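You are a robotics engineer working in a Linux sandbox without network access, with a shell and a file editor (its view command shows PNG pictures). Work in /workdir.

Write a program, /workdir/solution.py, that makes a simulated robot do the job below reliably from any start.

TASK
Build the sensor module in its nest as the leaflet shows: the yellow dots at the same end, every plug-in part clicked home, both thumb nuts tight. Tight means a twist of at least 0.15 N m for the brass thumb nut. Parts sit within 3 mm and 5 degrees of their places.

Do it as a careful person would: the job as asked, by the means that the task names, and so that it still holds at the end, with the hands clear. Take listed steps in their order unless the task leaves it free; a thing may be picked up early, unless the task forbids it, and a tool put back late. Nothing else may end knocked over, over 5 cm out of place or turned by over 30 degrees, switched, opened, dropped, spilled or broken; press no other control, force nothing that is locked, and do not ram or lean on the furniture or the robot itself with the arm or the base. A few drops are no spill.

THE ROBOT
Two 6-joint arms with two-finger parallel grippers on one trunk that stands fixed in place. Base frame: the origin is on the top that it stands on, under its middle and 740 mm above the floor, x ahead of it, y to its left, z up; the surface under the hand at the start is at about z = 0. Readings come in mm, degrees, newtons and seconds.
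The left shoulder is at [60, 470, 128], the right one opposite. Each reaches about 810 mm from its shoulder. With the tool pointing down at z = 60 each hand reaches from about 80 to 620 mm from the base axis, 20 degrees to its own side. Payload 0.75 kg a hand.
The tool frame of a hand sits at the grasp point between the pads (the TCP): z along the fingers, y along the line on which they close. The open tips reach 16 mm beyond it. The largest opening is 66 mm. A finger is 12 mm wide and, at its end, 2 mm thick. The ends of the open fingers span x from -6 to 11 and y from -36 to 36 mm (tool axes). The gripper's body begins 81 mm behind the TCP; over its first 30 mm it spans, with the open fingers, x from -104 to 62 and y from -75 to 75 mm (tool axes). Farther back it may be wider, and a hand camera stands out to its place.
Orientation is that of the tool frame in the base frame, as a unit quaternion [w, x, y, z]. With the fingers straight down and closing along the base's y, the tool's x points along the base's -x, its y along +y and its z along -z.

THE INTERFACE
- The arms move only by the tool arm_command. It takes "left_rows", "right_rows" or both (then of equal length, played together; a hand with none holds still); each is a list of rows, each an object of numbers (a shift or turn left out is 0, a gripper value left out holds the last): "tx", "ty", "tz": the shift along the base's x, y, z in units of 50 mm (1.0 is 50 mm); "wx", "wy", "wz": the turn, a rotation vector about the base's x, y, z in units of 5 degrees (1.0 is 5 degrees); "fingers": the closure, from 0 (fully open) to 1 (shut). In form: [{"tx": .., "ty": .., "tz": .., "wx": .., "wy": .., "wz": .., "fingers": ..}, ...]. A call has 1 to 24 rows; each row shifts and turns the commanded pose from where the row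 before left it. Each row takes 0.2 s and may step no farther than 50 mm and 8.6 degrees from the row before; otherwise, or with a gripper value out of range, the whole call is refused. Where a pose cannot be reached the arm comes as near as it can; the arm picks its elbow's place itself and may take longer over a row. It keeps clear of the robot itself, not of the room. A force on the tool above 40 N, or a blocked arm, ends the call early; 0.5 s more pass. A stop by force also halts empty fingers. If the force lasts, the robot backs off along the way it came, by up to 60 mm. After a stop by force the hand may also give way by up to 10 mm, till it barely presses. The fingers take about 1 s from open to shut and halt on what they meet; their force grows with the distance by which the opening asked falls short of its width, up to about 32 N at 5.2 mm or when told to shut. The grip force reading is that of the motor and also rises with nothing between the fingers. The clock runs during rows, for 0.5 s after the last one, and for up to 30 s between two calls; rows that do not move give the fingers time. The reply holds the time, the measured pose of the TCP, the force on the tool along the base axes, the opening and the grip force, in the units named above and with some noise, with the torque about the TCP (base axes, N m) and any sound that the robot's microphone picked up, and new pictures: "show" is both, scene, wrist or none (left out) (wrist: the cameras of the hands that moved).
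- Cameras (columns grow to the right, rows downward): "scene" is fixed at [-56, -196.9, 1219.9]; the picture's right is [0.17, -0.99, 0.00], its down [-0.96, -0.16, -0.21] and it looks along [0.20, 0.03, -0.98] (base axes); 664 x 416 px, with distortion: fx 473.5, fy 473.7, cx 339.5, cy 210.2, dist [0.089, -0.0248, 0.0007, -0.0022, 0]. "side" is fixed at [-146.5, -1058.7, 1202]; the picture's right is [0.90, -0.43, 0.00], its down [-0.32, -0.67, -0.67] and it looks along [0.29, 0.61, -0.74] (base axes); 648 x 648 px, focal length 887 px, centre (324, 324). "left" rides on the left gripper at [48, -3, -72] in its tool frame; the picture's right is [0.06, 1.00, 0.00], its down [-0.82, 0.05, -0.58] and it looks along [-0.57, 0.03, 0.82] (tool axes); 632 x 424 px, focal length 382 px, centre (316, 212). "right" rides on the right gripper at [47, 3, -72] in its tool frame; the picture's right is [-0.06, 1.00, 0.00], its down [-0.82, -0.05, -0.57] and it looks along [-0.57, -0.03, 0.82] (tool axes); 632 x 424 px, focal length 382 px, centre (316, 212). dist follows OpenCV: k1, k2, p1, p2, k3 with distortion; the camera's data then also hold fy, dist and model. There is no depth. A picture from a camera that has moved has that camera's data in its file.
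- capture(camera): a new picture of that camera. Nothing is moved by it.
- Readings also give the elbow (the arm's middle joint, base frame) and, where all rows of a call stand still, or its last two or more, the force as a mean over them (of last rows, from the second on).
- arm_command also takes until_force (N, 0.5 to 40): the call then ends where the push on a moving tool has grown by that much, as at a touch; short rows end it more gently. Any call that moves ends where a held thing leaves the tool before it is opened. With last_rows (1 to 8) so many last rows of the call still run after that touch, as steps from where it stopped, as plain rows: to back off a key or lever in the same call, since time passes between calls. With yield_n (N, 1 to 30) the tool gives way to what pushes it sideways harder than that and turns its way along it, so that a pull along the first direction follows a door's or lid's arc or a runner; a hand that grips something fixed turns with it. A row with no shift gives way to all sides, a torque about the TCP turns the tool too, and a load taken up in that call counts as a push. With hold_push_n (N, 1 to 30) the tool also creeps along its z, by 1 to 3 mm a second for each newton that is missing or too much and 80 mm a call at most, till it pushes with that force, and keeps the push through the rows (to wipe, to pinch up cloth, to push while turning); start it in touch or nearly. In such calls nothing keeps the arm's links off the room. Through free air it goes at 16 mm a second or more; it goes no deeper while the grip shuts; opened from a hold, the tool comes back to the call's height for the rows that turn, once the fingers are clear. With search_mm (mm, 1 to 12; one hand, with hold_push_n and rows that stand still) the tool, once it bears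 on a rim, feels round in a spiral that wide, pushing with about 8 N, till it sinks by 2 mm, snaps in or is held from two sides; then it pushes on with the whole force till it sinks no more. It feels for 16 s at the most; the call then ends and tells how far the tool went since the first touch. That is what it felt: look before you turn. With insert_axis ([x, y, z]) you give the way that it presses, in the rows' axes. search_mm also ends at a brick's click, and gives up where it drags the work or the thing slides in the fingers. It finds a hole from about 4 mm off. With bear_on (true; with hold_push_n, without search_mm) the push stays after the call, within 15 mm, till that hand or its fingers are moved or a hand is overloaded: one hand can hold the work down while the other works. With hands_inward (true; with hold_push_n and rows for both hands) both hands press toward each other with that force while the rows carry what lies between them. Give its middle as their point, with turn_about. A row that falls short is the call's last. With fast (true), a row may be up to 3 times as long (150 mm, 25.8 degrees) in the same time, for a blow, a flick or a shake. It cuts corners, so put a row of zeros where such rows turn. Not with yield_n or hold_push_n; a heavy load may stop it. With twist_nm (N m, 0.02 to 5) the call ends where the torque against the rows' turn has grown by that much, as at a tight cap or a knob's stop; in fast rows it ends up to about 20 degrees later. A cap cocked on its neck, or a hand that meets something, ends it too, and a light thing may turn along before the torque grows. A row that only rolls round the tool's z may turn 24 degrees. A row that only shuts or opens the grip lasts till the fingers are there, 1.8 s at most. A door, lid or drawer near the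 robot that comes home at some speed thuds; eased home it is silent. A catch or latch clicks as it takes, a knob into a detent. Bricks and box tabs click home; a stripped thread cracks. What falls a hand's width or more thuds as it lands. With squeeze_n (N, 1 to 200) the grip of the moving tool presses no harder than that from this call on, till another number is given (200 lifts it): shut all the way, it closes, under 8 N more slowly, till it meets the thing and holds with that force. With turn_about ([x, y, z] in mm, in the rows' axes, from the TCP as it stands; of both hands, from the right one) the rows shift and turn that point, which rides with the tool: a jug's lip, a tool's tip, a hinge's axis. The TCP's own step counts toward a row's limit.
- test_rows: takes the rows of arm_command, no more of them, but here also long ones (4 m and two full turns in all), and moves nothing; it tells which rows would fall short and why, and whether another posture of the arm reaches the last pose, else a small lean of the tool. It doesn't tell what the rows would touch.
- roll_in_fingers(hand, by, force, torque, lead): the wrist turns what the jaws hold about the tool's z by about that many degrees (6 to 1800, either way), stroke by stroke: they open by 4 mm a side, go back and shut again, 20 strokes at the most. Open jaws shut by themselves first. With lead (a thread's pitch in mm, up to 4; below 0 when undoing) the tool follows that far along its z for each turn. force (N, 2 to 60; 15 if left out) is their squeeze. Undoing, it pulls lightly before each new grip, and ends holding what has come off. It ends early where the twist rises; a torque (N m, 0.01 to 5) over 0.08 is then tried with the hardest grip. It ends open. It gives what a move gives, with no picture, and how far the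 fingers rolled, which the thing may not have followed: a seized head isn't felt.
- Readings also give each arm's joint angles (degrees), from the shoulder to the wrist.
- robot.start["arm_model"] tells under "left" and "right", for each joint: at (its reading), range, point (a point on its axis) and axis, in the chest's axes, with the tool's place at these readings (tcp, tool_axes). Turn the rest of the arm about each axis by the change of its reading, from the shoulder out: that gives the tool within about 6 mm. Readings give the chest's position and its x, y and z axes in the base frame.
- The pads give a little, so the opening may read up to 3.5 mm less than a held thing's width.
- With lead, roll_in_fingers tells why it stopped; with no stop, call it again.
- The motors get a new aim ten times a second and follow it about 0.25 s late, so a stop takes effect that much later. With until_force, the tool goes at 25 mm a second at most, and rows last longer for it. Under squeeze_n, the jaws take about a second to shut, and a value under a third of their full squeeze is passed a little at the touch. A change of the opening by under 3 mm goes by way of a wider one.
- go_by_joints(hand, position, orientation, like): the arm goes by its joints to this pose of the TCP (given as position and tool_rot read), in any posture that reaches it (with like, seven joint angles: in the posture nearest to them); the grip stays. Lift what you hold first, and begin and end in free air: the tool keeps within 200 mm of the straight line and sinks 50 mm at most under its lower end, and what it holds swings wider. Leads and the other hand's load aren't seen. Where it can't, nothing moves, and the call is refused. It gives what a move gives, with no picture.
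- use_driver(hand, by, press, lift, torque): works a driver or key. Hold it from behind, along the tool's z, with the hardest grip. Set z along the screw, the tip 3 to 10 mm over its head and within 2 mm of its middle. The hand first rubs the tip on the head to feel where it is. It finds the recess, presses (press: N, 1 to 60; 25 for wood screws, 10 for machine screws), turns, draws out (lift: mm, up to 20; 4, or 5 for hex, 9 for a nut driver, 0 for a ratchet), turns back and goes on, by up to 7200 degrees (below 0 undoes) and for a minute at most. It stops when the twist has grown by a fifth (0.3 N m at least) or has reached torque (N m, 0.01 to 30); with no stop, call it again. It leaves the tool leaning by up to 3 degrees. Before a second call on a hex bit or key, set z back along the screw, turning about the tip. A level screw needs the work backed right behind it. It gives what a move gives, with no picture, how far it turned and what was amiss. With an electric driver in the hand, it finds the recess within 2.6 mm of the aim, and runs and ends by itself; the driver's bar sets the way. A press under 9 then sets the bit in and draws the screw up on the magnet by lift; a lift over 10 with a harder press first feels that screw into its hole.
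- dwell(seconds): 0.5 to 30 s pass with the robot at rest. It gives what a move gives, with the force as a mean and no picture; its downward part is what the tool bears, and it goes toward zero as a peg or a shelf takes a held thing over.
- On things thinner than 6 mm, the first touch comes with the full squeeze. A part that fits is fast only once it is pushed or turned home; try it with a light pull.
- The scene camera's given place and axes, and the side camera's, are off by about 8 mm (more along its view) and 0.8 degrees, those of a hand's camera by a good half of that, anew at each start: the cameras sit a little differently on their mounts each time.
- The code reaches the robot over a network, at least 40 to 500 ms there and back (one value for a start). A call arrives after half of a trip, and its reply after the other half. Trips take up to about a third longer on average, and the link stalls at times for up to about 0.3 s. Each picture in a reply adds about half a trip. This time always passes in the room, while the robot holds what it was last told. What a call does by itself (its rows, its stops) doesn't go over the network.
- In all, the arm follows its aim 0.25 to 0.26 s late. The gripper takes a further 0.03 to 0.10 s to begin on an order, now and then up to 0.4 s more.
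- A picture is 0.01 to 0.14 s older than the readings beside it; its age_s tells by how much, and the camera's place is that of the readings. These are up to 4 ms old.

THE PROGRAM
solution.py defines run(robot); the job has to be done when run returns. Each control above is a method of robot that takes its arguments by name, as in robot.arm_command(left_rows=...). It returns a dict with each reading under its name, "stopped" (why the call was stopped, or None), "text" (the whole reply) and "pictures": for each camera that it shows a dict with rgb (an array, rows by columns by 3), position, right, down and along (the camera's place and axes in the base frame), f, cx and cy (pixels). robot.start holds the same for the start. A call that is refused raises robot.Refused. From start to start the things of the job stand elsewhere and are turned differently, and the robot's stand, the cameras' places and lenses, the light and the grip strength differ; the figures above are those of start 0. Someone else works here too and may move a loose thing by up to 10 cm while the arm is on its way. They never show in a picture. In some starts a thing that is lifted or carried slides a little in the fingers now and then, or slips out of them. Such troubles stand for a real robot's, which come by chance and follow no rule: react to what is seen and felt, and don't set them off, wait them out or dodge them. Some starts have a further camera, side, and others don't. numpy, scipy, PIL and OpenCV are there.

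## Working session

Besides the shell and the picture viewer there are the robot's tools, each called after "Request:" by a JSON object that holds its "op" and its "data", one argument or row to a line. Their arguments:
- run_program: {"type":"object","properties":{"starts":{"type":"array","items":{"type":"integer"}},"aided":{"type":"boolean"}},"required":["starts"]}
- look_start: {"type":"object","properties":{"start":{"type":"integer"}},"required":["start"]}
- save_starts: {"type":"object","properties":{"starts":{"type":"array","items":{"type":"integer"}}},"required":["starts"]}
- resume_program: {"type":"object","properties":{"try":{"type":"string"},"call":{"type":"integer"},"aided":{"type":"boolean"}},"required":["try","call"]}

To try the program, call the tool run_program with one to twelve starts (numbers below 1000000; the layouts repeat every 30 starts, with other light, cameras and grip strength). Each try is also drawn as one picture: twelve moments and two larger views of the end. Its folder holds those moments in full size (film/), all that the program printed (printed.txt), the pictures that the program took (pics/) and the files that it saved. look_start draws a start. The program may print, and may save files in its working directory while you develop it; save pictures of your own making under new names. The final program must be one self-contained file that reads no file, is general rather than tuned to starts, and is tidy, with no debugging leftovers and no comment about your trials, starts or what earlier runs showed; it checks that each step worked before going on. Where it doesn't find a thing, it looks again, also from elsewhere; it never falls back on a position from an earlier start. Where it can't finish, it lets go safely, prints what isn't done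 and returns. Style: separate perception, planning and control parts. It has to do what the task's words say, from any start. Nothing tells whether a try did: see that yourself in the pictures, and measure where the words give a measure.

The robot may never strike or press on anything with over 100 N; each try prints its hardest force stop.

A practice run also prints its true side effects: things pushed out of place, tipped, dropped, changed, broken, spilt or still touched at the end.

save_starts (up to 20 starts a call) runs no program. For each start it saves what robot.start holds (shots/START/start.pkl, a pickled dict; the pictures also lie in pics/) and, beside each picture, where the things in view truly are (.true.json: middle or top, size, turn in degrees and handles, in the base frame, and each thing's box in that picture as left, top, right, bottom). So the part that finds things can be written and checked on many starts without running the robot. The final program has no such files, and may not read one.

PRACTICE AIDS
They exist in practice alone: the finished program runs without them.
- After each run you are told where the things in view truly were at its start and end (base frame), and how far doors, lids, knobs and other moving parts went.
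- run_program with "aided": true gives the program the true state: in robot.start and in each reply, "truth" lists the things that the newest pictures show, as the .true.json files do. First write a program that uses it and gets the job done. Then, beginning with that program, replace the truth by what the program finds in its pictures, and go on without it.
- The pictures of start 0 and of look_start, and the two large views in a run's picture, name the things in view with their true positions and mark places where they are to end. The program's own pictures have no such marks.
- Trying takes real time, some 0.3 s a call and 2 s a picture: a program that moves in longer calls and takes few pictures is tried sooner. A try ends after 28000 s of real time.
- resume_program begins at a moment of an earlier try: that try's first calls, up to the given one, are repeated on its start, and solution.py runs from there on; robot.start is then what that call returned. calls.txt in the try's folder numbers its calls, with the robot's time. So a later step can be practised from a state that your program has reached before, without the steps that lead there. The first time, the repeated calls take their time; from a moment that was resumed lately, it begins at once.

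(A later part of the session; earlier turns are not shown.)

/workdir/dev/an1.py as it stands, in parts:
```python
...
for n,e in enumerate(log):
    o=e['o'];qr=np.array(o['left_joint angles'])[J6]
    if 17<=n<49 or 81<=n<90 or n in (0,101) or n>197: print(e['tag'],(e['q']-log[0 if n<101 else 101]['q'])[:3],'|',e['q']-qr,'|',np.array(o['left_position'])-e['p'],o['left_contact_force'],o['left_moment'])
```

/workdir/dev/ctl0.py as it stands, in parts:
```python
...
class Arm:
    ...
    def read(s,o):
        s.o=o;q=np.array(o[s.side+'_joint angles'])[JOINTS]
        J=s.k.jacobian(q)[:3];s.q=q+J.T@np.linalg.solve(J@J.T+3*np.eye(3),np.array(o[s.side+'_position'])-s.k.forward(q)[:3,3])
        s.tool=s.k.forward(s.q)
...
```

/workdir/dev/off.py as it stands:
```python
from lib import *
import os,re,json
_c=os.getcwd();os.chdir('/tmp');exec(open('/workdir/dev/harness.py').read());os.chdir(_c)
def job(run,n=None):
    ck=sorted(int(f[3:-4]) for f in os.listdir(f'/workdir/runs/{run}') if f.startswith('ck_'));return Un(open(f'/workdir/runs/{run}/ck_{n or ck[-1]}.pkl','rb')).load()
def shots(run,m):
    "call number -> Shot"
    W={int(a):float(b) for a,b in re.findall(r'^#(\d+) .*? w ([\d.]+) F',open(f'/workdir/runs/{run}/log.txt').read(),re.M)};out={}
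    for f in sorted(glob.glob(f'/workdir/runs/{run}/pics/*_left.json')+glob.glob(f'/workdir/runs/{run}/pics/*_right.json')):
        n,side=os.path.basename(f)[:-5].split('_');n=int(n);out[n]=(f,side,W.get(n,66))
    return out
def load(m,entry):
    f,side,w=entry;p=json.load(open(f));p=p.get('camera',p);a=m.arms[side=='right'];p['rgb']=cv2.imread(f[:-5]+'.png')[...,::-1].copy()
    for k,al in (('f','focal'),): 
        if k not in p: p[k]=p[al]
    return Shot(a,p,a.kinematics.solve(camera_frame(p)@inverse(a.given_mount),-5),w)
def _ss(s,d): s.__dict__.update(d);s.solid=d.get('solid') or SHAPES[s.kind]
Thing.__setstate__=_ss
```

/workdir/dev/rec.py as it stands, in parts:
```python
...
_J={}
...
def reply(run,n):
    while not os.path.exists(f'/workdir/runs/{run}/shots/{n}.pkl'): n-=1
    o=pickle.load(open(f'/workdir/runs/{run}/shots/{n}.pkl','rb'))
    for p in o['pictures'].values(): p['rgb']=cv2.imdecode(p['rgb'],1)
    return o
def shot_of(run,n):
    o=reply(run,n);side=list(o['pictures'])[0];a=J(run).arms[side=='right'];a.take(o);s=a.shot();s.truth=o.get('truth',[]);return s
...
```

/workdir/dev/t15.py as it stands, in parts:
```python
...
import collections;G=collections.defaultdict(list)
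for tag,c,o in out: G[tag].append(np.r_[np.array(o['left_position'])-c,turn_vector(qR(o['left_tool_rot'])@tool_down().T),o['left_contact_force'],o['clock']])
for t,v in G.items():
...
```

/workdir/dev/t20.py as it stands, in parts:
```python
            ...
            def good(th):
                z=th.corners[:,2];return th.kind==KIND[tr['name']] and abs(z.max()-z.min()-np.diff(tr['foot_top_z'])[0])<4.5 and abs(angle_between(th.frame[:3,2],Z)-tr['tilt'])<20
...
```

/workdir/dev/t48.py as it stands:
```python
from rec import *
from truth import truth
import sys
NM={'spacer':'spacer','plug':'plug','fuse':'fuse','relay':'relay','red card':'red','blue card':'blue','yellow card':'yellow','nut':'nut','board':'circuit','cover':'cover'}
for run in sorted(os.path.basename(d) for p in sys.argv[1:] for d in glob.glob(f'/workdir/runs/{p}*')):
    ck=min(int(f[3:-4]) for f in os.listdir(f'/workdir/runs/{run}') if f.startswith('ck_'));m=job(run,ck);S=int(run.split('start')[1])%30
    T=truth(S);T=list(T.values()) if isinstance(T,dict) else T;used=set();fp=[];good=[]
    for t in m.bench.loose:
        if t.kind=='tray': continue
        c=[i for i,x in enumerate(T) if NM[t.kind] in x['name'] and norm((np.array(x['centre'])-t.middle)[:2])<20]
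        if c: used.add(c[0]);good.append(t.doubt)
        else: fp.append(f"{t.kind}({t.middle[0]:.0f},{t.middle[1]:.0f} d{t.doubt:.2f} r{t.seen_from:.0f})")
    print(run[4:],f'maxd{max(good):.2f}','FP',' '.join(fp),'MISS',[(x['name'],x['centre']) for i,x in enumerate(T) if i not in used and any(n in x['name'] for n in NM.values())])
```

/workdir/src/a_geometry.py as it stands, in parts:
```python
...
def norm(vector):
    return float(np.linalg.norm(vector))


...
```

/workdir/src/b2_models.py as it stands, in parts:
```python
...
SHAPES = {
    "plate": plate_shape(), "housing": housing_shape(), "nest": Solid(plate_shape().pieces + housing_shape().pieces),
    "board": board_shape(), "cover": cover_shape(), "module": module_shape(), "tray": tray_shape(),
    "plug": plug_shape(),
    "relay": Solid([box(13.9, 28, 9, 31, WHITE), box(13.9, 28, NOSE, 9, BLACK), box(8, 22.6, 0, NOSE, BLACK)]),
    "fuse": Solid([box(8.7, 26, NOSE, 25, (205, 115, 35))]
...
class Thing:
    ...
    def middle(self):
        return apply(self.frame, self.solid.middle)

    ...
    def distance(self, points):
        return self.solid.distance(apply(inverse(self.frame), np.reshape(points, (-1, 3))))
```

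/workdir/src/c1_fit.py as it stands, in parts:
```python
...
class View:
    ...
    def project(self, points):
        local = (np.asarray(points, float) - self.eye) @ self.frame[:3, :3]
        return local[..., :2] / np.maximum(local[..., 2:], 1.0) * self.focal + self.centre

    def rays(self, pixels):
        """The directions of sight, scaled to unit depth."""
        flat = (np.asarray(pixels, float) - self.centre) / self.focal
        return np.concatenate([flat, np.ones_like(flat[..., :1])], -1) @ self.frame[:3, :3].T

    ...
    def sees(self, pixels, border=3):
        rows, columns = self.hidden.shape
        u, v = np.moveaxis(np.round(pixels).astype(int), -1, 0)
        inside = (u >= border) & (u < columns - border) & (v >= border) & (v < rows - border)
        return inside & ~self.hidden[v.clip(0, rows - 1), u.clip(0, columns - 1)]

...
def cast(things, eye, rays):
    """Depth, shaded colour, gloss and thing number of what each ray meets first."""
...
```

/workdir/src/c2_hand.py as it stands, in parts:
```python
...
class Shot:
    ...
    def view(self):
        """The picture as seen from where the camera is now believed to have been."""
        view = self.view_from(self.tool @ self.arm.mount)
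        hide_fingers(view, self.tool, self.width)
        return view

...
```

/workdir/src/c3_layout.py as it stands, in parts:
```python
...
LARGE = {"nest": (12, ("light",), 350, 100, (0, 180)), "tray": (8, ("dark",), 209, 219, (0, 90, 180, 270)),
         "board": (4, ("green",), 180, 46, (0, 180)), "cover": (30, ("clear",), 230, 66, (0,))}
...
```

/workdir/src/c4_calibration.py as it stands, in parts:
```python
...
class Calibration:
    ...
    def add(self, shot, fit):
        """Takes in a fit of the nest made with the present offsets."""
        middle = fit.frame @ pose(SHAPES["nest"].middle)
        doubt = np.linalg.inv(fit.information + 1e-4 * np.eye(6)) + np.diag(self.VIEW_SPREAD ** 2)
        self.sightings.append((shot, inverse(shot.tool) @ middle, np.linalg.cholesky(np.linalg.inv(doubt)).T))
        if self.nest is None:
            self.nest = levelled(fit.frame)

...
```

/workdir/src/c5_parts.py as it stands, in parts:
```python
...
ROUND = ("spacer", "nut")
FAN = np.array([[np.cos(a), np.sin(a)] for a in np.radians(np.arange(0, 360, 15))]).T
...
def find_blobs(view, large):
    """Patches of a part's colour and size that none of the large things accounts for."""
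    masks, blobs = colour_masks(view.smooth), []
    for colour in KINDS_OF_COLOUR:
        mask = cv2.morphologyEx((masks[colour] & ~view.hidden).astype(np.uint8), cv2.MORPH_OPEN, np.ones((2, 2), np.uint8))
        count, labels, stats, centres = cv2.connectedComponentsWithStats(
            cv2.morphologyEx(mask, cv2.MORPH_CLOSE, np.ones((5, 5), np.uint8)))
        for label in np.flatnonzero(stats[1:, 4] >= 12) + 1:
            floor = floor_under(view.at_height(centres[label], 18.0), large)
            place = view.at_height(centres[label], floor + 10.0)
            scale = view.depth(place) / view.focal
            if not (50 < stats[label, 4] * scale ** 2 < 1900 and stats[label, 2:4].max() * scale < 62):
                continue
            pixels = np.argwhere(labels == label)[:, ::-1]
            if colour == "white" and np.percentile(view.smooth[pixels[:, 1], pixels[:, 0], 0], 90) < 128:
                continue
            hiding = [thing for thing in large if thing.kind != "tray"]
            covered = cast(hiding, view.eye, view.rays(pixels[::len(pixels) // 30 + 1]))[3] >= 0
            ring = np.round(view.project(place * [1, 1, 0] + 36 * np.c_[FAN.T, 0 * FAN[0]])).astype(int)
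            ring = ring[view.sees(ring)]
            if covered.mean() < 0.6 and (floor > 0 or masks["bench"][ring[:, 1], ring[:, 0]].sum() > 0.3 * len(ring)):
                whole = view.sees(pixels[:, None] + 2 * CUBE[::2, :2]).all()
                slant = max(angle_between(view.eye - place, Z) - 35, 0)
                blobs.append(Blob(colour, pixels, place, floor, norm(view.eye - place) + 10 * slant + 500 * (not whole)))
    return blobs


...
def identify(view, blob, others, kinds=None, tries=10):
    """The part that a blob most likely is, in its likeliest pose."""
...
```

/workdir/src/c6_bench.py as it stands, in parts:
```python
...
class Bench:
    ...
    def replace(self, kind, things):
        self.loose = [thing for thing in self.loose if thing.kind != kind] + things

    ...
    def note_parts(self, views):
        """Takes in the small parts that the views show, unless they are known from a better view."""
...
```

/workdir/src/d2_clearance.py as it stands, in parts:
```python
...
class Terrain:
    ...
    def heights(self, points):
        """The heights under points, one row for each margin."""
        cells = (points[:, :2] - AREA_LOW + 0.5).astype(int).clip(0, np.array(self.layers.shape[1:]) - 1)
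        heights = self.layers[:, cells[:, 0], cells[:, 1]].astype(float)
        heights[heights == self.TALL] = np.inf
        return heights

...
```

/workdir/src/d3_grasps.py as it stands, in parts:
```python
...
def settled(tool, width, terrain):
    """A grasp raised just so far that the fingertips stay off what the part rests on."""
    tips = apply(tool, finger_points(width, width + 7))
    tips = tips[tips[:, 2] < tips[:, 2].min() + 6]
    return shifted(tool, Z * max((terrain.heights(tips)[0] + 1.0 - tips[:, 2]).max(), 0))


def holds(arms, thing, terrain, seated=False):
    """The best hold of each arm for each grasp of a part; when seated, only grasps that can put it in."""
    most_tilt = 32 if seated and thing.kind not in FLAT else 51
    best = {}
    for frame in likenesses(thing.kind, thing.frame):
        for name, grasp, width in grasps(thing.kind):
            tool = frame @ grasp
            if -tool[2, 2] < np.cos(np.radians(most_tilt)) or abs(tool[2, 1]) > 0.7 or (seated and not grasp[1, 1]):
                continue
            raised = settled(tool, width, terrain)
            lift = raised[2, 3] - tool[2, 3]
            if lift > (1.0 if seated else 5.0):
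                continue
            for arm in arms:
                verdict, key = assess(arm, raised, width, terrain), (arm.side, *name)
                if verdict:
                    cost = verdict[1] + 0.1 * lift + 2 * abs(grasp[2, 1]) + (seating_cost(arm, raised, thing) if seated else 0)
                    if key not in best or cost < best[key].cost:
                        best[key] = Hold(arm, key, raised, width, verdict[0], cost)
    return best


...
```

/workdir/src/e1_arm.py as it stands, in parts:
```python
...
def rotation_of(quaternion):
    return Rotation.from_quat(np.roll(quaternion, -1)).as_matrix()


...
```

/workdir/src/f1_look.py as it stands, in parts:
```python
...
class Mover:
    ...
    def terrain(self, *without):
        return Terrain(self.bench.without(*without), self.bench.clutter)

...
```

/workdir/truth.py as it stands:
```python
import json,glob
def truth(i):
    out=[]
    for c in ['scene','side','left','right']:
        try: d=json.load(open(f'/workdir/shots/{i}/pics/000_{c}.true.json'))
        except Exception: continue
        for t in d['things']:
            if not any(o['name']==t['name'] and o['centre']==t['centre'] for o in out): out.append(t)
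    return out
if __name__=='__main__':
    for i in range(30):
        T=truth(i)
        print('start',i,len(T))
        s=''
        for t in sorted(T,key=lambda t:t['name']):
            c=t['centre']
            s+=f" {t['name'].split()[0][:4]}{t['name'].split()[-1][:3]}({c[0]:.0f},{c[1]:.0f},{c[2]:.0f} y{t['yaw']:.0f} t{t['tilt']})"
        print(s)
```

```bash
cd /workdir && python3 - <<'P'
def sub(f,a,b):
    s=open(f).read();assert s.count(a)==1,(f,a,s.count(a));open(f,'w').write(s.replace(a,b))
f='src/d3_grasps.py'
sub(f,"Z * max((terrain.heights(tips)[0] + 1.0 - tips[:, 2]).max(), 0))","Z * np.clip((terrain.heights(tips)[0] + 1.0 - tips[:, 2]).max(), 0, 50))")
sub(f,"(1.0 if seated else 5.0)","(1.0 if seated else 6.0 if thing.kind in ROUND else 5.0)")
f='src/c5_parts.py'
sub(f,'''            hiding = [thing for thing in large if thing.kind != "tray"]
''','''            hiding = [thing for thing in large if thing.kind not in ("tray", "arm base")]
''')
sub(f,'''            ring = np.round(view.project(place * [1, 1, 0] + 36 * np.c_[FAN.T, 0 * FAN[0]])).astype(int)
            ring = ring[view.sees(ring)]
            if covered.mean() < 0.6 and (floor > 0 or masks["bench"][ring[:, 1], ring[:, 0]].sum() > 0.3 * len(ring)):
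''','''            ring = np.round(view.project(place * [1, 1, 0] + 36 * np.c_[FAN.T, 0 * FAN[0]])).astype(int)
            ring = ring[view.sees(ring)]
            ring = ring[cast(large, view.eye, view.rays(ring))[3] < 0]
            if covered.mean() < 0.6 and (floor > 0 or masks["bench"][ring[:, 1], ring[:, 0]].sum() >= 0.4 * len(ring)):
''')
P
cd dev; cat > t63.py <<'P'
from rec import *
run,ck,n0,n1=sys.argv[1],*map(int,sys.argv[2:5]);near=np.array(eval(sys.argv[5]),float)
m=_J[run]=job(run,ck) if 0 else None
import rec;rec._J[run]=m=job(run,ck)
for t in m.bench.fixtures: t.solid=SHAPES[t.kind]
for n in range(n0,n1):
    if os.path.exists(f'/workdir/runs/{run}/shots/{n}.pkl'):
        s=shot_of(run,n);v=s.view();px=v.project(np.r_[near,10])
        bl=find_blobs(v,m.bench.large);hit=[b for b in bl if norm(b.place[:2]-near)<25]
        known=lambda b:any(t.distance(b.place)[0]<15 for t in m.bench.things if t.kind not in('tray','arm base','mast'))
        print(n,s.arm.side,'sees' if v.sees(px) else '-',[(b.colour,round(b.range),(t:=identify(v,b,m.bench.large)).kind,t.middle.round(),t.frame[2,:3].round(1),round(t.doubt,2)) for b in hit],'other',[(b.colour,b.place.round()) for b in bl if b not in hit and not known(b)])
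P
sed -i 's/^m=_J.*$//; s/b not in hit/not any(b is h for h in hit)/' t63.py; python3 t63.py 029_start13 82 46 116 "(122,530)" | cut -c1-250; grep -n "SKIP\|CHECKP" ../runs/027_start28/log.txt | head
```

```text
46 left sees [('white', 713, 'spacer', array([122., 530.,   7.]), array([0., 0., 1.]), 0.34)] other []
47 left sees [('white', 362, 'spacer', array([123., 530.,   7.]), array([0., 0., 1.]), 0.34)] other []
48 left sees [('white', 382, 'spacer', array([123., 529.,   7.]), array([ 0., -0.,  1.]), 0.13)] other [('white', array([394., 378.,  18.])), ('white', array([588., 402.,  10.])), ('white', array([385., 186.,  10.]))]
49 left sees [('white', 391, 'spacer', array([121., 530.,   7.]), array([-0.,  0.,  1.]), 0.08)] other []
50 left - [] other [('blue', array([291., 519.,  18.])), ('warm', array([234., 468.,  18.])), ('white', array([374., 196.,  10.])), ('white', array([580., 414.,  10.]))]
51 left - [] other [('white', array([376., 196.,  10.]))]
55 left - [] other []
56 left - [] other []
57 left - [] other []
64 left - [] other []
65 left - [] other [('white', array([578., 406.,  10.]))]
67 left - [] other [('white', array([576., 406.,  10.]))]
72 left - [] other []
73 left - [] other []
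75 left - [] other []
82 left - [] other []
84 left - [] other []
85 left - [] other []
86 left - [] other []
87 left - [] other []
88 left - [] other []
89 left - [] other []
90 left - [] other []
93 right - [] other []
94 right - [] other []
95 right - [] other []
96 right - [] other []
97 right - [] other []
98 right - [] other []
99 right - [] other []
101 right - [] other []
102 right - [] other []
103 right - [] other []
104 right - [] other []
105 right - [] other []
106 right - [] other []
107 right - [] other []
110 left - [] other []
111 left - [] other [('white', array([626., 895.,  10.]))]
112 left - [] other []
113 left - [] other []
114 left - [] other []
115 left - [] other []
29:CHECKPOINT 28 spacer
65:CHECKPOINT 43 spacer
103:CHECKPOINT 59 spacer
138:CHECKPOINT 74 spacer
232:SKIP spacer no spacer is to be seen
233:CHECKPOINT 139 board
290:CHECKPOINT 166 red card
335:CHECKPOINT 185 blue card
388:CHECKPOINT 208 yellow card
486:SKIP yellow card no yellow card is to be seen
```

```bash
cd /workdir/dev; python3 t63.py 027_start28 139 74 139 "(45,-36)" | grep sees | cut -c1-200; cat > t64.py <<'P'
from rec import *
import rec
from truth import truth
NM={'spacer':'spacer','plug':'plug','fuse':'fuse','relay':'relay','red card':'red','blue card':'blue','yellow card':'yellow','nut':'nut','board':'circuit','cover':'cover'}
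runs=sorted(os.path.basename(d) for p in sys.argv[2:] for d in glob.glob(f'/workdir/runs/{p}*'))
for run in runs[int(sys.argv[1])::2]:
    ck=min(int(f[3:-4]) for f in os.listdir(f'/workdir/runs/{run}') if f.startswith('ck_'));rec._J[run]=m=job(run,ck);S=int(run.split('start')[1])%30
    views=[shot_of(run,n).view() for n in range(ck+1) if os.path.exists(f'/workdir/runs/{run}/shots/{n}.pkl')]
    m.bench.loose=[t for t in m.bench.loose if t.kind in LARGE];m.bench.note_parts(views)
    T=truth(S);used=set();fp=[];good=[]
    for t in m.bench.loose:
        if t.kind=='tray': continue
        c=[i for i,x in enumerate(T) if NM[t.kind] in x['name'] and norm((np.array(x['centre'])-t.middle)[:2])<20]
        if c: used.add(c[0]);good.append(t.doubt)
        else: fp.append(f"{t.kind}({t.middle[0]:.0f},{t.middle[1]:.0f} d{t.doubt:.2f} r{t.seen_from:.0f})")
    print(run[4:],f'maxd{max(good):.2f}','FP',' '.join(fp),'MISS',[(x['name'],x['centre']) for i,x in enumerate(T) if i not in used and any(n in x['name'] for n in NM.values())])
P
python3 t64.py 0 029 027 > /tmp/a0 & python3 t64.py 1 029 027 > /tmp/a1; wait; sort /tmp/a0 /tmp/a1; echo OLD; python3 t48.py 029 027 | sort
```

```text
95 right sees [('white', 402, 'spacer', array([ 46., -39.,   7.]), array([-0.,  0.,  1.]), 0.11)] other [('blue', array([309., 321.,  18.])), ('warm', array([248., 271.,  18.]))]
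96 right sees [] other []
97 right sees [('white', 410, 'spacer', array([ 47., -38.,   7.]), array([-0.,  0.,  1.]), 0.12)] other []
112 right sees [] other [('warm', array([242., 270.,  18.]))]
113 right sees [('white', 502, 'spacer', array([ 46., -39.,   7.]), array([-0.,  0.,  1.]), 0.1)] other []
121 left sees [] other []
122 left sees [] other []
130 left sees [] other []
start1 maxd0.37 FP relay(187,-561 d0.34 r988) relay(337,299 d0.13 r1508) MISS []
start13 maxd0.29 FP  MISS []
start15 maxd0.28 FP  MISS []
start16 maxd0.36 FP relay(150,-387 d0.34 r1426) MISS []
start17 maxd0.37 FP nut(181,219 d0.40 r394) MISS [('blade fuse', [179.0, 222.0, 7.0])]
start18 maxd0.35 FP  MISS []
start19 maxd0.29 FP  MISS []
start20 maxd0.36 FP relay(585,136 d0.25 r1171) MISS []
start21 maxd0.41 FP  MISS []
start22 maxd0.35 FP relay(256,-515 d0.36 r902) MISS []
start23 maxd0.24 FP  MISS []
start24 maxd0.28 FP  MISS []
start25 maxd0.28 FP  MISS []
start26 maxd0.30 FP  MISS []
start27 maxd0.26 FP  MISS []
start28 maxd0.27 FP spacer(318,65 d0.15 r943) MISS []
start29 maxd0.28 FP relay(673,608 d0.10 r1336) MISS []
start3 maxd0.25 FP nut(18,-330 d0.39 r782) relay(161,-585 d0.14 r1554) MISS []
OLD
start1 maxd0.37 FP relay(187,-561 d0.34 r988) relay(337,299 d0.13 r1508) MISS []
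start13 maxd0.29 FP  MISS []
start15 maxd0.28 FP  MISS []
start16 maxd0.36 FP  MISS []
start17 maxd0.37 FP nut(181,219 d0.40 r394) MISS [('blade fuse', [179.0, 222.0, 7.0])]
start18 maxd0.35 FP  MISS []
start19 maxd0.29 FP  MISS []
start20 maxd0.36 FP relay(585,136 d0.25 r1171) MISS []
start21 maxd0.41 FP  MISS []
start22 maxd0.35 FP relay(256,-515 d0.36 r902) MISS []
start23 maxd0.24 FP  MISS []
start24 maxd0.28 FP  MISS []
start25 maxd0.28 FP  MISS []
start26 maxd0.30 FP  MISS []
start27 maxd0.26 FP  MISS []
start28 maxd0.27 FP spacer(318,65 d0.15 r943) MISS []
start29 maxd0.28 FP relay(673,608 d0.10 r1336) MISS []
start3 maxd0.25 FP nut(18,-330 d0.39 r782) relay(161,-585 d0.14 r1554) MISS []
```

```bash
cd /workdir; n=$(grep -n "lost the nut" runs/029_start13/log.txt | head -1 | cut -d: -f1); sed -n "$((n-16)),$((n+40))p" runs/029_start13/log.txt | grep -v miss | cut -c1-150
```

```text
#412 t971.5 arm_co r r21  [270.  -38.7  57.1] w 21.6 F [-0. -2.  1.] Mz 0.04  
#413 t977.2 arm_co r r22  [269.5 -40.   56.9] w 21.2 F [2. 8. 0.] Mz 0.15  
#414 t984.0 arm_co r r22  [270.5 -37.8  59.7] w 22.0 F [-1.  0. -1.] Mz 0.12  
#415 t990.4 arm_co r r22  [269.9 -39.3  58.2] w 21.8 F [1. 3. 4.] Mz 0.12  
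#416 t997.2 arm_co r r22  [269.4 -39.1  58.5] w 21.4 F [ 4. 12.  1.] Mz 0.08  
#417 t1004.1 arm_co r r22  [269.7 -38.8  58.5] w 21.6 F [ -9. -18.   1.] Mz 0.1  
#418 t1011.0 arm_co r r22  [268.9 -39.8  57.5] w 21.1 F [ 3. 11. -0.] Mz 0.1  
#419 t1017.5 arm_co r r22  [270.2 -38.4  58.4] w 21.8 F [-5. -7.  0.] Mz 0.08  
#420 t1024.5 arm_co r r22  [269.9 -38.7  58.7] w 21.8 F [-4. -5.  0.] Mz 0.1  
#421 t1031.1 arm_co r r22  [269.5 -40.2  57.3] w 21.4 F [ 2.  4. -0.] Mz 0.03  
#422 t1037.8 arm_co r r22  [270.1 -38.1  58.9] w 22.0 F [-3. -3.  1.] Mz 0.02  
#423 t1044.2 arm_co r r22  [269.3 -40.2  56.7] w 21.1 F [-2. -3.  1.] Mz 0.08  
#424 t1051.3 arm_co r r22  [269.6 -38.9  58.3] w 21.4 F [ 3.  5. -0.] Mz 0.1  
#425 t1057.8 arm_co r r22  [270.3 -38.3  58.5] w 22.1 F [-6. -7. -0.] Mz 0.1  
#426 t1065.1 arm_co r r22  [268.8 -40.2  57.8] w 20.3 F [-2. -0.  2.] Mz 0.04  
SETBACK the fingers lost the nut
#427 t1066.1 arm_co r r1  [269.8 -40.6  57.8] w 28.3 F [-1. -1.  2.]  
#428 t1068.8 arm_co r r10  [271.  -36.1 102. ] w 34.4 F [-0. -2.  4.]  
  fit sight module sup0.47 n338 [ 0.2 -3.3  0.9 -0.3 -0.5 -0. ] v103_sight_module.jpg
#429 t1070.1 arm_co r r2  [271.  -39.2  78.3] w 34.4 F [-0.  3.  6.]  
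#430 t1071.2 arm_co r r2  [271.9 -39.2  77.8] w 34.4 F [ -8. -15.  -1.]  
#431 t1072.2 arm_co r r2  [272.2 -38.   57.7] w 34.4 F [0. 2. 6.]  
#432 t1073.3 arm_co r r2  [272.6 -37.5  56.8] w 34.4 F [ -9. -14.   0.]  
#433 t1079.9 arm_co r r21  [271.  -36.8  58.7] w 22.7 F [ 0.  5. -0.] Mz 0.07  
#434 t1086.3 arm_co r r22  [270.5 -37.7  58.5] w 22.0 F [-2. -1. -0.] Mz 0.02  
#435 t1092.8 arm_co r r22  [271.6 -45.2  59.1] w 20.5 F [-0.  5.  3.] Mz -0.02 stopped in row 22 (right hand): the held thing left the tool; the comma
SETBACK the right arm stopped: stopped in row 22 (right hand): the held thing left the tool; the commanded pose is now the measured one
#436 t1093.7 arm_co r r1  [275.4 -47.2  59.1] w 28.8 F [-2. -1. -1.]  
#437 t1095.4 arm_co r r5  [277.7 -45.8 119.3] w 28.6 F [ 1.  1. -8.]  
#438 t1096.3 go_by_ r r0  [278.3 -45.2 120.6] w 28.6 F [ 2.  4. -0.]  
#439 t1098.1 arm_co r r6  [273.6 -34.6 103.6] w 33.7 F [2. 1. 6.]  
  fit sight module sup0.51 n333 [ 0.3 -2.7  0.5 -0.2 -0.5  0.2] v104_sight_module.jpg
#440 t1099.4 arm_co r r2  [273.4 -38.1  79.4] w 33.7 F [0. 2. 6.]  
#441 t1100.5 arm_co r r2  [273.1 -38.1  78.4] w 33.7 F [ 1. -1.  5.]  
#442 t1101.5 arm_co r r2  [272.6 -37.4  58.8] w 33.7 F [1. 2. 6.]  
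#443 t1103.6 arm_co r r6  [273.6 -34.3  61.3] w 22.9 F [ -6. -14.  -1.]  
#444 t1105.6 arm_co r r7 {'twist_nm': 0.15} [272.8 -33.8  61.3] w 22.3 F [-0.  2.  1.] stopped in row 4 (right hand): the torque grew by the amount as
#445 t1109.4 arm_co r r10  [271.6 -36.9  61.2] w 22.0 F [-2. -4.  5.]  
#446 t1113.1 arm_co r r11  [271.6 -37.1  62.8] w 22.0 F [-3. -8.  5.]  
#447 t1115.8 arm_co r r6  [272.5 -34.4  63.3] w 22.9 F [-4. -8.  1.]  
#448 t1117.6 arm_co r r7 {'twist_nm': 0.15} [272.3 -34.8  63.7] w 22.3 F [ 0.  3. -0.] stopped in row 4 (right hand): the torque grew by the amount as
#449 t1120.7 arm_co r r10  [271.8 -37.3  63.8] w 21.8 F [1. 2. 5.]  
#450 t1124.4 arm_co r r11  [268.5 -45.2  62.9] w 5.6 F [ -7. -16.   8.]  
#451 t1128.0 arm_co r r11  [274.1 -33.7  66.3] w 0.0 F [5. 8. 5.]  
#452 t1129.1 arm_co r r1  [274.9 -34.1  66.5] w 7.7 F [4. 7. 4.]  
#453 t1130.8 arm_co r r5  [273.3 -35.1 122.9] w 7.9 F [ 2.  1. -8.]  
#454 t1131.7 go_by_ r r0  [273.5 -34.9 123.4] w 7.9 F [3. 5. 2.]  
#455 t1132.7 arm_co r r1  [273.5 -34.9 123.5] w 16.0 F [-4. -8. -4.]  
#456 t1137.1 arm_co r r18  [ 279.3 -578.1  301.8] w 66.1 F [11. -4.  6.]  
```

```bash
cd /workdir; for s in 20 1; do for n in $(grep -n "^SETBACK.*left the tool" runs/029_start$s/log.txt | cut -d: -f1); do echo "-- $s"; sed -n "$((n-5)),$((n))p" runs/029_start$s/log.txt | grep -v miss | cut -c1-130; done; done; n=$(grep -n "^SETBACK.*out of reach" runs/029_start1/log.txt | head -1 | cut -d: -f1); sed -n "$((n-10)),$((n+40))p" runs/029_start1/log.txt | grep -v miss | cut -c1-260
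```

```text
-- 20
#413 t1045.3 arm_co r r22  [ 216.9 -282.6   58.7] w 22.6 F [-1.  2.  0.] Mz 0.11  
#414 t1052.4 arm_co r r22  [ 216.7 -283.8   58. ] w 22.3 F [2. 2. 2.] Mz 0.01  
#415 t1060.0 arm_co r r22  [ 217.  -282.9   58.3] w 22.4 F [-2. -1.  4.] Mz 0.12  
#416 t1066.8 arm_co r r22  [ 216.6 -283.8   57.8] w 22.2 F [-1.  4.  0.] Mz 0.08  
#417 t1073.9 arm_co r r22  [ 214.5 -287.6   58.2] w 21.0 F [ 0.  2. -3.] Mz 0.05 stopped in row 22 (right hand): the held thing le
SETBACK the right arm stopped: stopped in row 22 (right hand): the held thing left the tool; the commanded pose is now the measure
-- 1
#349 t729.2 arm_co r r1  [364.7 -65.7  22.4] w 22.4 F [ -7. -10.   1.]  
#350 t731.1 arm_co r r6  [363.3 -67.2  50.8] w 22.4 F [ 0.  0. -9.]  
  follow l0.84
  fit hand nut sup0.41 n152 [ 0.5  0.1 -0.6  0.1 -0.3 -0. ] v102_hand_nut.jpg
#351 t733.9 arm_co r r11  [305.3 -45.4 121.6] w 0.0 F [-1. -7. -0.] stopped in row 7 (right hand): the held thing left the tool; t
SETBACK the right arm stopped: stopped in row 7 (right hand): the held thing left the tool; the commanded pose is now the measured
-- 1
#403 t919.1 arm_co l r11  [220.3 -16.7  61.2] w 20.5 F [1. 3. 5.]  
#404 t921.2 arm_co l r6  [216.9 -21.7  63.4] w 22.2 F [-1.  4.  2.]  
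#405 t922.5 arm_co l r7 {'twist_nm': 0.15} [216.7 -21.2  63.3] w 22.3 F [-1.  3.  2.] stopped in row 4 (left hand): the torque gre
#406 t925.8 arm_co l r10  [219.8 -16.9  63. ] w 20.8 F [-3. 14.  3.]  
#407 t928.7 arm_co l r11  [213.4 -23.3  65.7] w 0.0 F [ 2. -2.  1.] stopped in row 10 (left hand): the held thing left the tool; t
SETBACK the left arm stopped: stopped in row 10 (left hand): the held thing left the tool; the commanded pose is now the measured 
  LEAN 0.7
  TRUE [218.0, -121.0, 58.0] tilt 1 yaw -90.0 [46.0, 71.0]
CHECKPOINT 231 fuse
===== fuse t486 cpu57 real692 rss376
#232 t490.6 arm_co r r17  [ 286.  -580.4  302.5] w 39.8 F [11. -6.  9.]  
#233 t493.1 arm_co l r9  [186.5 369.9 148.1] w 65.8 F [10. -5.  5.]  
  inspected fuse ('[213.8 331.8   4.2] tilt90.3 yaw-104.8', 0.17) was [216. 345.   4.] v063_inspect_fuse.jpg
  TRUE [222.0, 344.0, 5.0] tilt 90 yaw 78.0 [0.0, 9.0]
  plan left 0 42 final cost6.0+4.4 open40,40 tilt48,42 cpu1.1
#234 t498.2 arm_co l r16  [225.8 355.2  53.2] w 39.8 F [2. 1. 8.]  left hand out of reach, approached as far as the arm can: row 15 (row 15: the arm would meet the robot's body; short by 17.0 mm and 0.0 degrees)
SETBACK the left arm stopped: out of reach
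#235 t500.2 arm_co l r1  [225.5 354.6  52.6] w 47.8 F [-0.  1. -1.]  
#236 t501.8 arm_co l r5  [219.5 354.8 123. ] w 47.8 F [  2.  -3. -11.]  
#237 t502.6 go_by_ l r0  [219.4 354.9 123.4] w 47.8 F [ 2. -2. -2.]  
#238 t505.9 arm_co l r13  [259.2 335.5 147. ] w 65.8 F [-6.  6. -4.]  
  inspected fuse ('[215.5 333.2   4.1] tilt90.0 yaw111.5', 0.18) was [217. 344.   4.] v064_inspect_fuse.jpg
  TRUE [222.0, 344.0, 5.0] tilt 90 yaw 78.0 [0.0, 9.0]
  plan left 0 42 final cost8.0+4.4 open40,40 tilt48,42 cpu1.1
#239 t510.9 arm_co l r16  [226.9 356.6  52.5] w 39.8 F [ 3. -0.  8.]  left hand out of reach, approached as far as the arm can: row 15 (row 15: the arm would meet the robot's body; short by 15.0 mm and 0.0 degrees)
SETBACK the left arm stopped: out of reach
#240 t512.9 arm_co l r1  [226.4 356.2  51.8] w 47.8 F [ 0. -0. -2.]  
#241 t514.5 arm_co l r5  [223.  355.3 120.3] w 47.8 F [  1.  -1. -11.]  
#242 t515.3 go_by_ l r0  [222.9 355.5 120.8] w 47.8 F [ 2. -1. -2.]  
#243 t517.8 arm_co l r9  [247.4 374.7 147.3] w 65.8 F [ 2.  1. -7.]  
  inspected fuse ('[214.7 332.7   4.1] tilt90.0 yaw175.6', 0.2) was [218. 345.   4.] v065_inspect_fuse.jpg
  TRUE [222.0, 344.0, 5.0] tilt 90 yaw 78.0 [0.0, 9.0]
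  plan left 0 100 [426.3 337.2   4.4] tilt90.0 yaw120.0 cost1.0+0.4 open40,40 tilt10,10 cpu0.9
#244 t521.3 arm_co l r8  [218.8 340.8  38.6] w 39.8 F [ 1. -2.  8.]  
  fit refit fuse sup0.62 n158 [ 0.4 -0.5 -1.  -0.4  0.2  0.7] v066_refit_fuse.jpg
#245 t522.4 arm_co l r2  [219.3 340.9  31.5] w 39.8 F [-2. -0.  8.]  
#246 t523.4 arm_co l r2  [219.4 340.6  31.3] w 39.8 F [-8.  9.  2.]  
#247 t524.5 arm_co l r2  [221.  340.9  18.4] w 39.8 F [-1. -1.  8.]  
#248 t525.5 arm_co l r2  [220.2 340.   16.4] w 39.8 F [1. 0. 7.]  
#249 t526.5 arm_co l r1  [220.3 339.8  16.3] w 24.8 F [-1.  0.  9.]  
#250 t528.2 arm_co l r5  [218.8 339.6  45.8] w 24.8 F [  2.  -2. -12.]  
  follow l0.89
  fit hand fuse sup0.61 n202 [-0.7  0.1  0.3 -0.  -0.6  0.1] v067_hand_fuse.jpg
#251 t532.2 arm_co l r13  [423.5 346.3  38.7] w 24.8 F [ 3. -0.  7.]  
  follow l0.68
#252 t533.8 arm_co l r2  [423.9 345.6  22.5] w 24.8 F [ 3. -2.  7.]  
#253 t534.8 arm_co l r2  [424.1 346.7  22. ] w 24.8 F [-14.   4.   2.]  
#254 t535.8 arm_co l r2  [425.3 346.1  17.4] w 24.8 F [-0.  1.  5.]  
#255 t537.2 arm_co l r1  [425.3 346.2  17.4] w 39.8 F [-1.  0.  0.]  
#256 t538.8 arm_co l r5  [424.5 345.3  44.4] w 39.8 F [-0.  1. -9.]  
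```

```bash
cd /workdir/dev; python3 - <<'P'
from rec import *
for n in (234,239):
    o=reply('029_start1',n);print(o['left_joint angles'],o['left_position'],rotation_of(o['left_tool_rot']).round(2).tolist())
P
cat exp_e.py | head -50; cat ../runs/028*/printed.txt | head -60 | cut -c1-200
```

```text
[-9.0, -6.9, 0.0, 151.8, 49.7, 65.9, -147.3] [225.8, 355.2, 53.2] [[0.19, 0.97, -0.14], [0.65, -0.23, -0.73], [-0.74, 0.05, -0.67]]
[-9.2, -7.0, 0.0, 151.8, 49.6, 65.6, -146.9] [226.9, 356.6, 52.5] [[0.18, 0.97, -0.13], [0.65, -0.22, -0.72], [-0.74, 0.04, -0.68]]
def run(robot):
    job=Job(robot);a=job.arms[1];k=a.kinematics;a.anchor()
    for waist,sh,roll,pitch,spin in [(84,-23,0,31,-89),(84,-23,0,31,0),(84,-23,0,31,170),(84,-10,44,51,-160),(84,-35,0,45,90),(20,-23,0,45,0),(20,-23,0,45,175),(20,-10,0,35,90),(20,-40,0,65,90),(20,-51,0,75,0)]:
        last=k.forward(a.command);rows=[];E=[120,135]+list(range(144,172,2))
        for e in E:
            F=k.forward(np.array([waist,sh,e,roll,pitch,spin],float));rows.append(dict(zip(ROW_KEYS,(difference(F,last)/ROW_UNITS).tolist())));last=F
        try: r=robot.test_rows(right_rows=rows);t=r['text'] if isinstance(r,dict) else r
        except robot.Refused as e: t=repr(e)
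        print((waist,sh,roll,pitch,spin),' '.join(l for l in t.split('\n') if not l.startswith(('clock','left','chest','right_')))[:420])
(84, -23, 0, 31, -89) right hand would fall short: row 10, 11, 12, 13, 14, 15, 16 (row 10: the arm would meet the robot's body; short by 5.0 mm and 1.0 degrees; no clear posture reaches the last pose 
(84, -23, 0, 31, 0) right hand would fall short: row 11, 12, 13, 14, 15, 16 (row 11: the arm would meet the robot's body; short by 3.0 mm and 0.0 degrees; no clear posture reaches the last pose from h
(84, -23, 0, 31, 170) right hand would fall short: row 11, 12, 13, 14, 15, 16 (row 11: the arm would meet the robot's body; short by 20.0 mm and 2.0 degrees; no clear posture reaches the last pose fro
(84, -10, 44, 51, -160) right hand would fall short: row 1, 2, 3, 4, 5, 6, 7, 8, 9, 10, 11, 12, 13, 14, 15, 16 (row 1: joint 6 at its end (1 is at the shoulder); short by 71.0 mm and 19.0 degrees; no 
(84, -35, 0, 45, 90) right hand would fall short: row 10, 11, 12, 13, 14, 15, 16 (row 10: the arm would meet the robot's body; short by 9.0 mm and 1.0 degrees; no clear posture reaches the last pose f
(20, -23, 0, 45, 0) right hand would fall short: row 11, 12, 13, 14, 15, 16 (row 11: the arm would meet the robot's body; short by 9.0 mm and 1.0 degrees; no clear posture reaches the last pose from h
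(20, -23, 0, 45, 175) right hand would fall short: row 10, 11, 12, 13, 14, 15, 16 (row 10: the arm would meet the robot's body; short by 14.0 mm and 2.0 degrees; no clear posture reaches the last pose
(20, -10, 0, 35, 90) right hand would fall short: row 8, 9, 10, 11, 12, 13, 14, 15, 16 (row 8: the arm would meet the robot's body; short by 8.0 mm and 1.0 degrees; no clear posture reaches the last p
(20, -40, 0, 65, 90) right hand would fall short: row 7, 8, 9, 10, 11, 12, 13, 14, 15, 16 (row 7: the arm would meet the robot's body; short by 15.0 mm and 2.0 degrees; no clear posture reaches the la
(20, -51, 0, 75, 0) right hand would fall short: row 8, 9, 10, 11, 12, 13, 14, 15, 16 (row 8: the arm would meet the robot's body; short by 9.0 mm and 1.0 degrees; no clear posture reaches the last po
```

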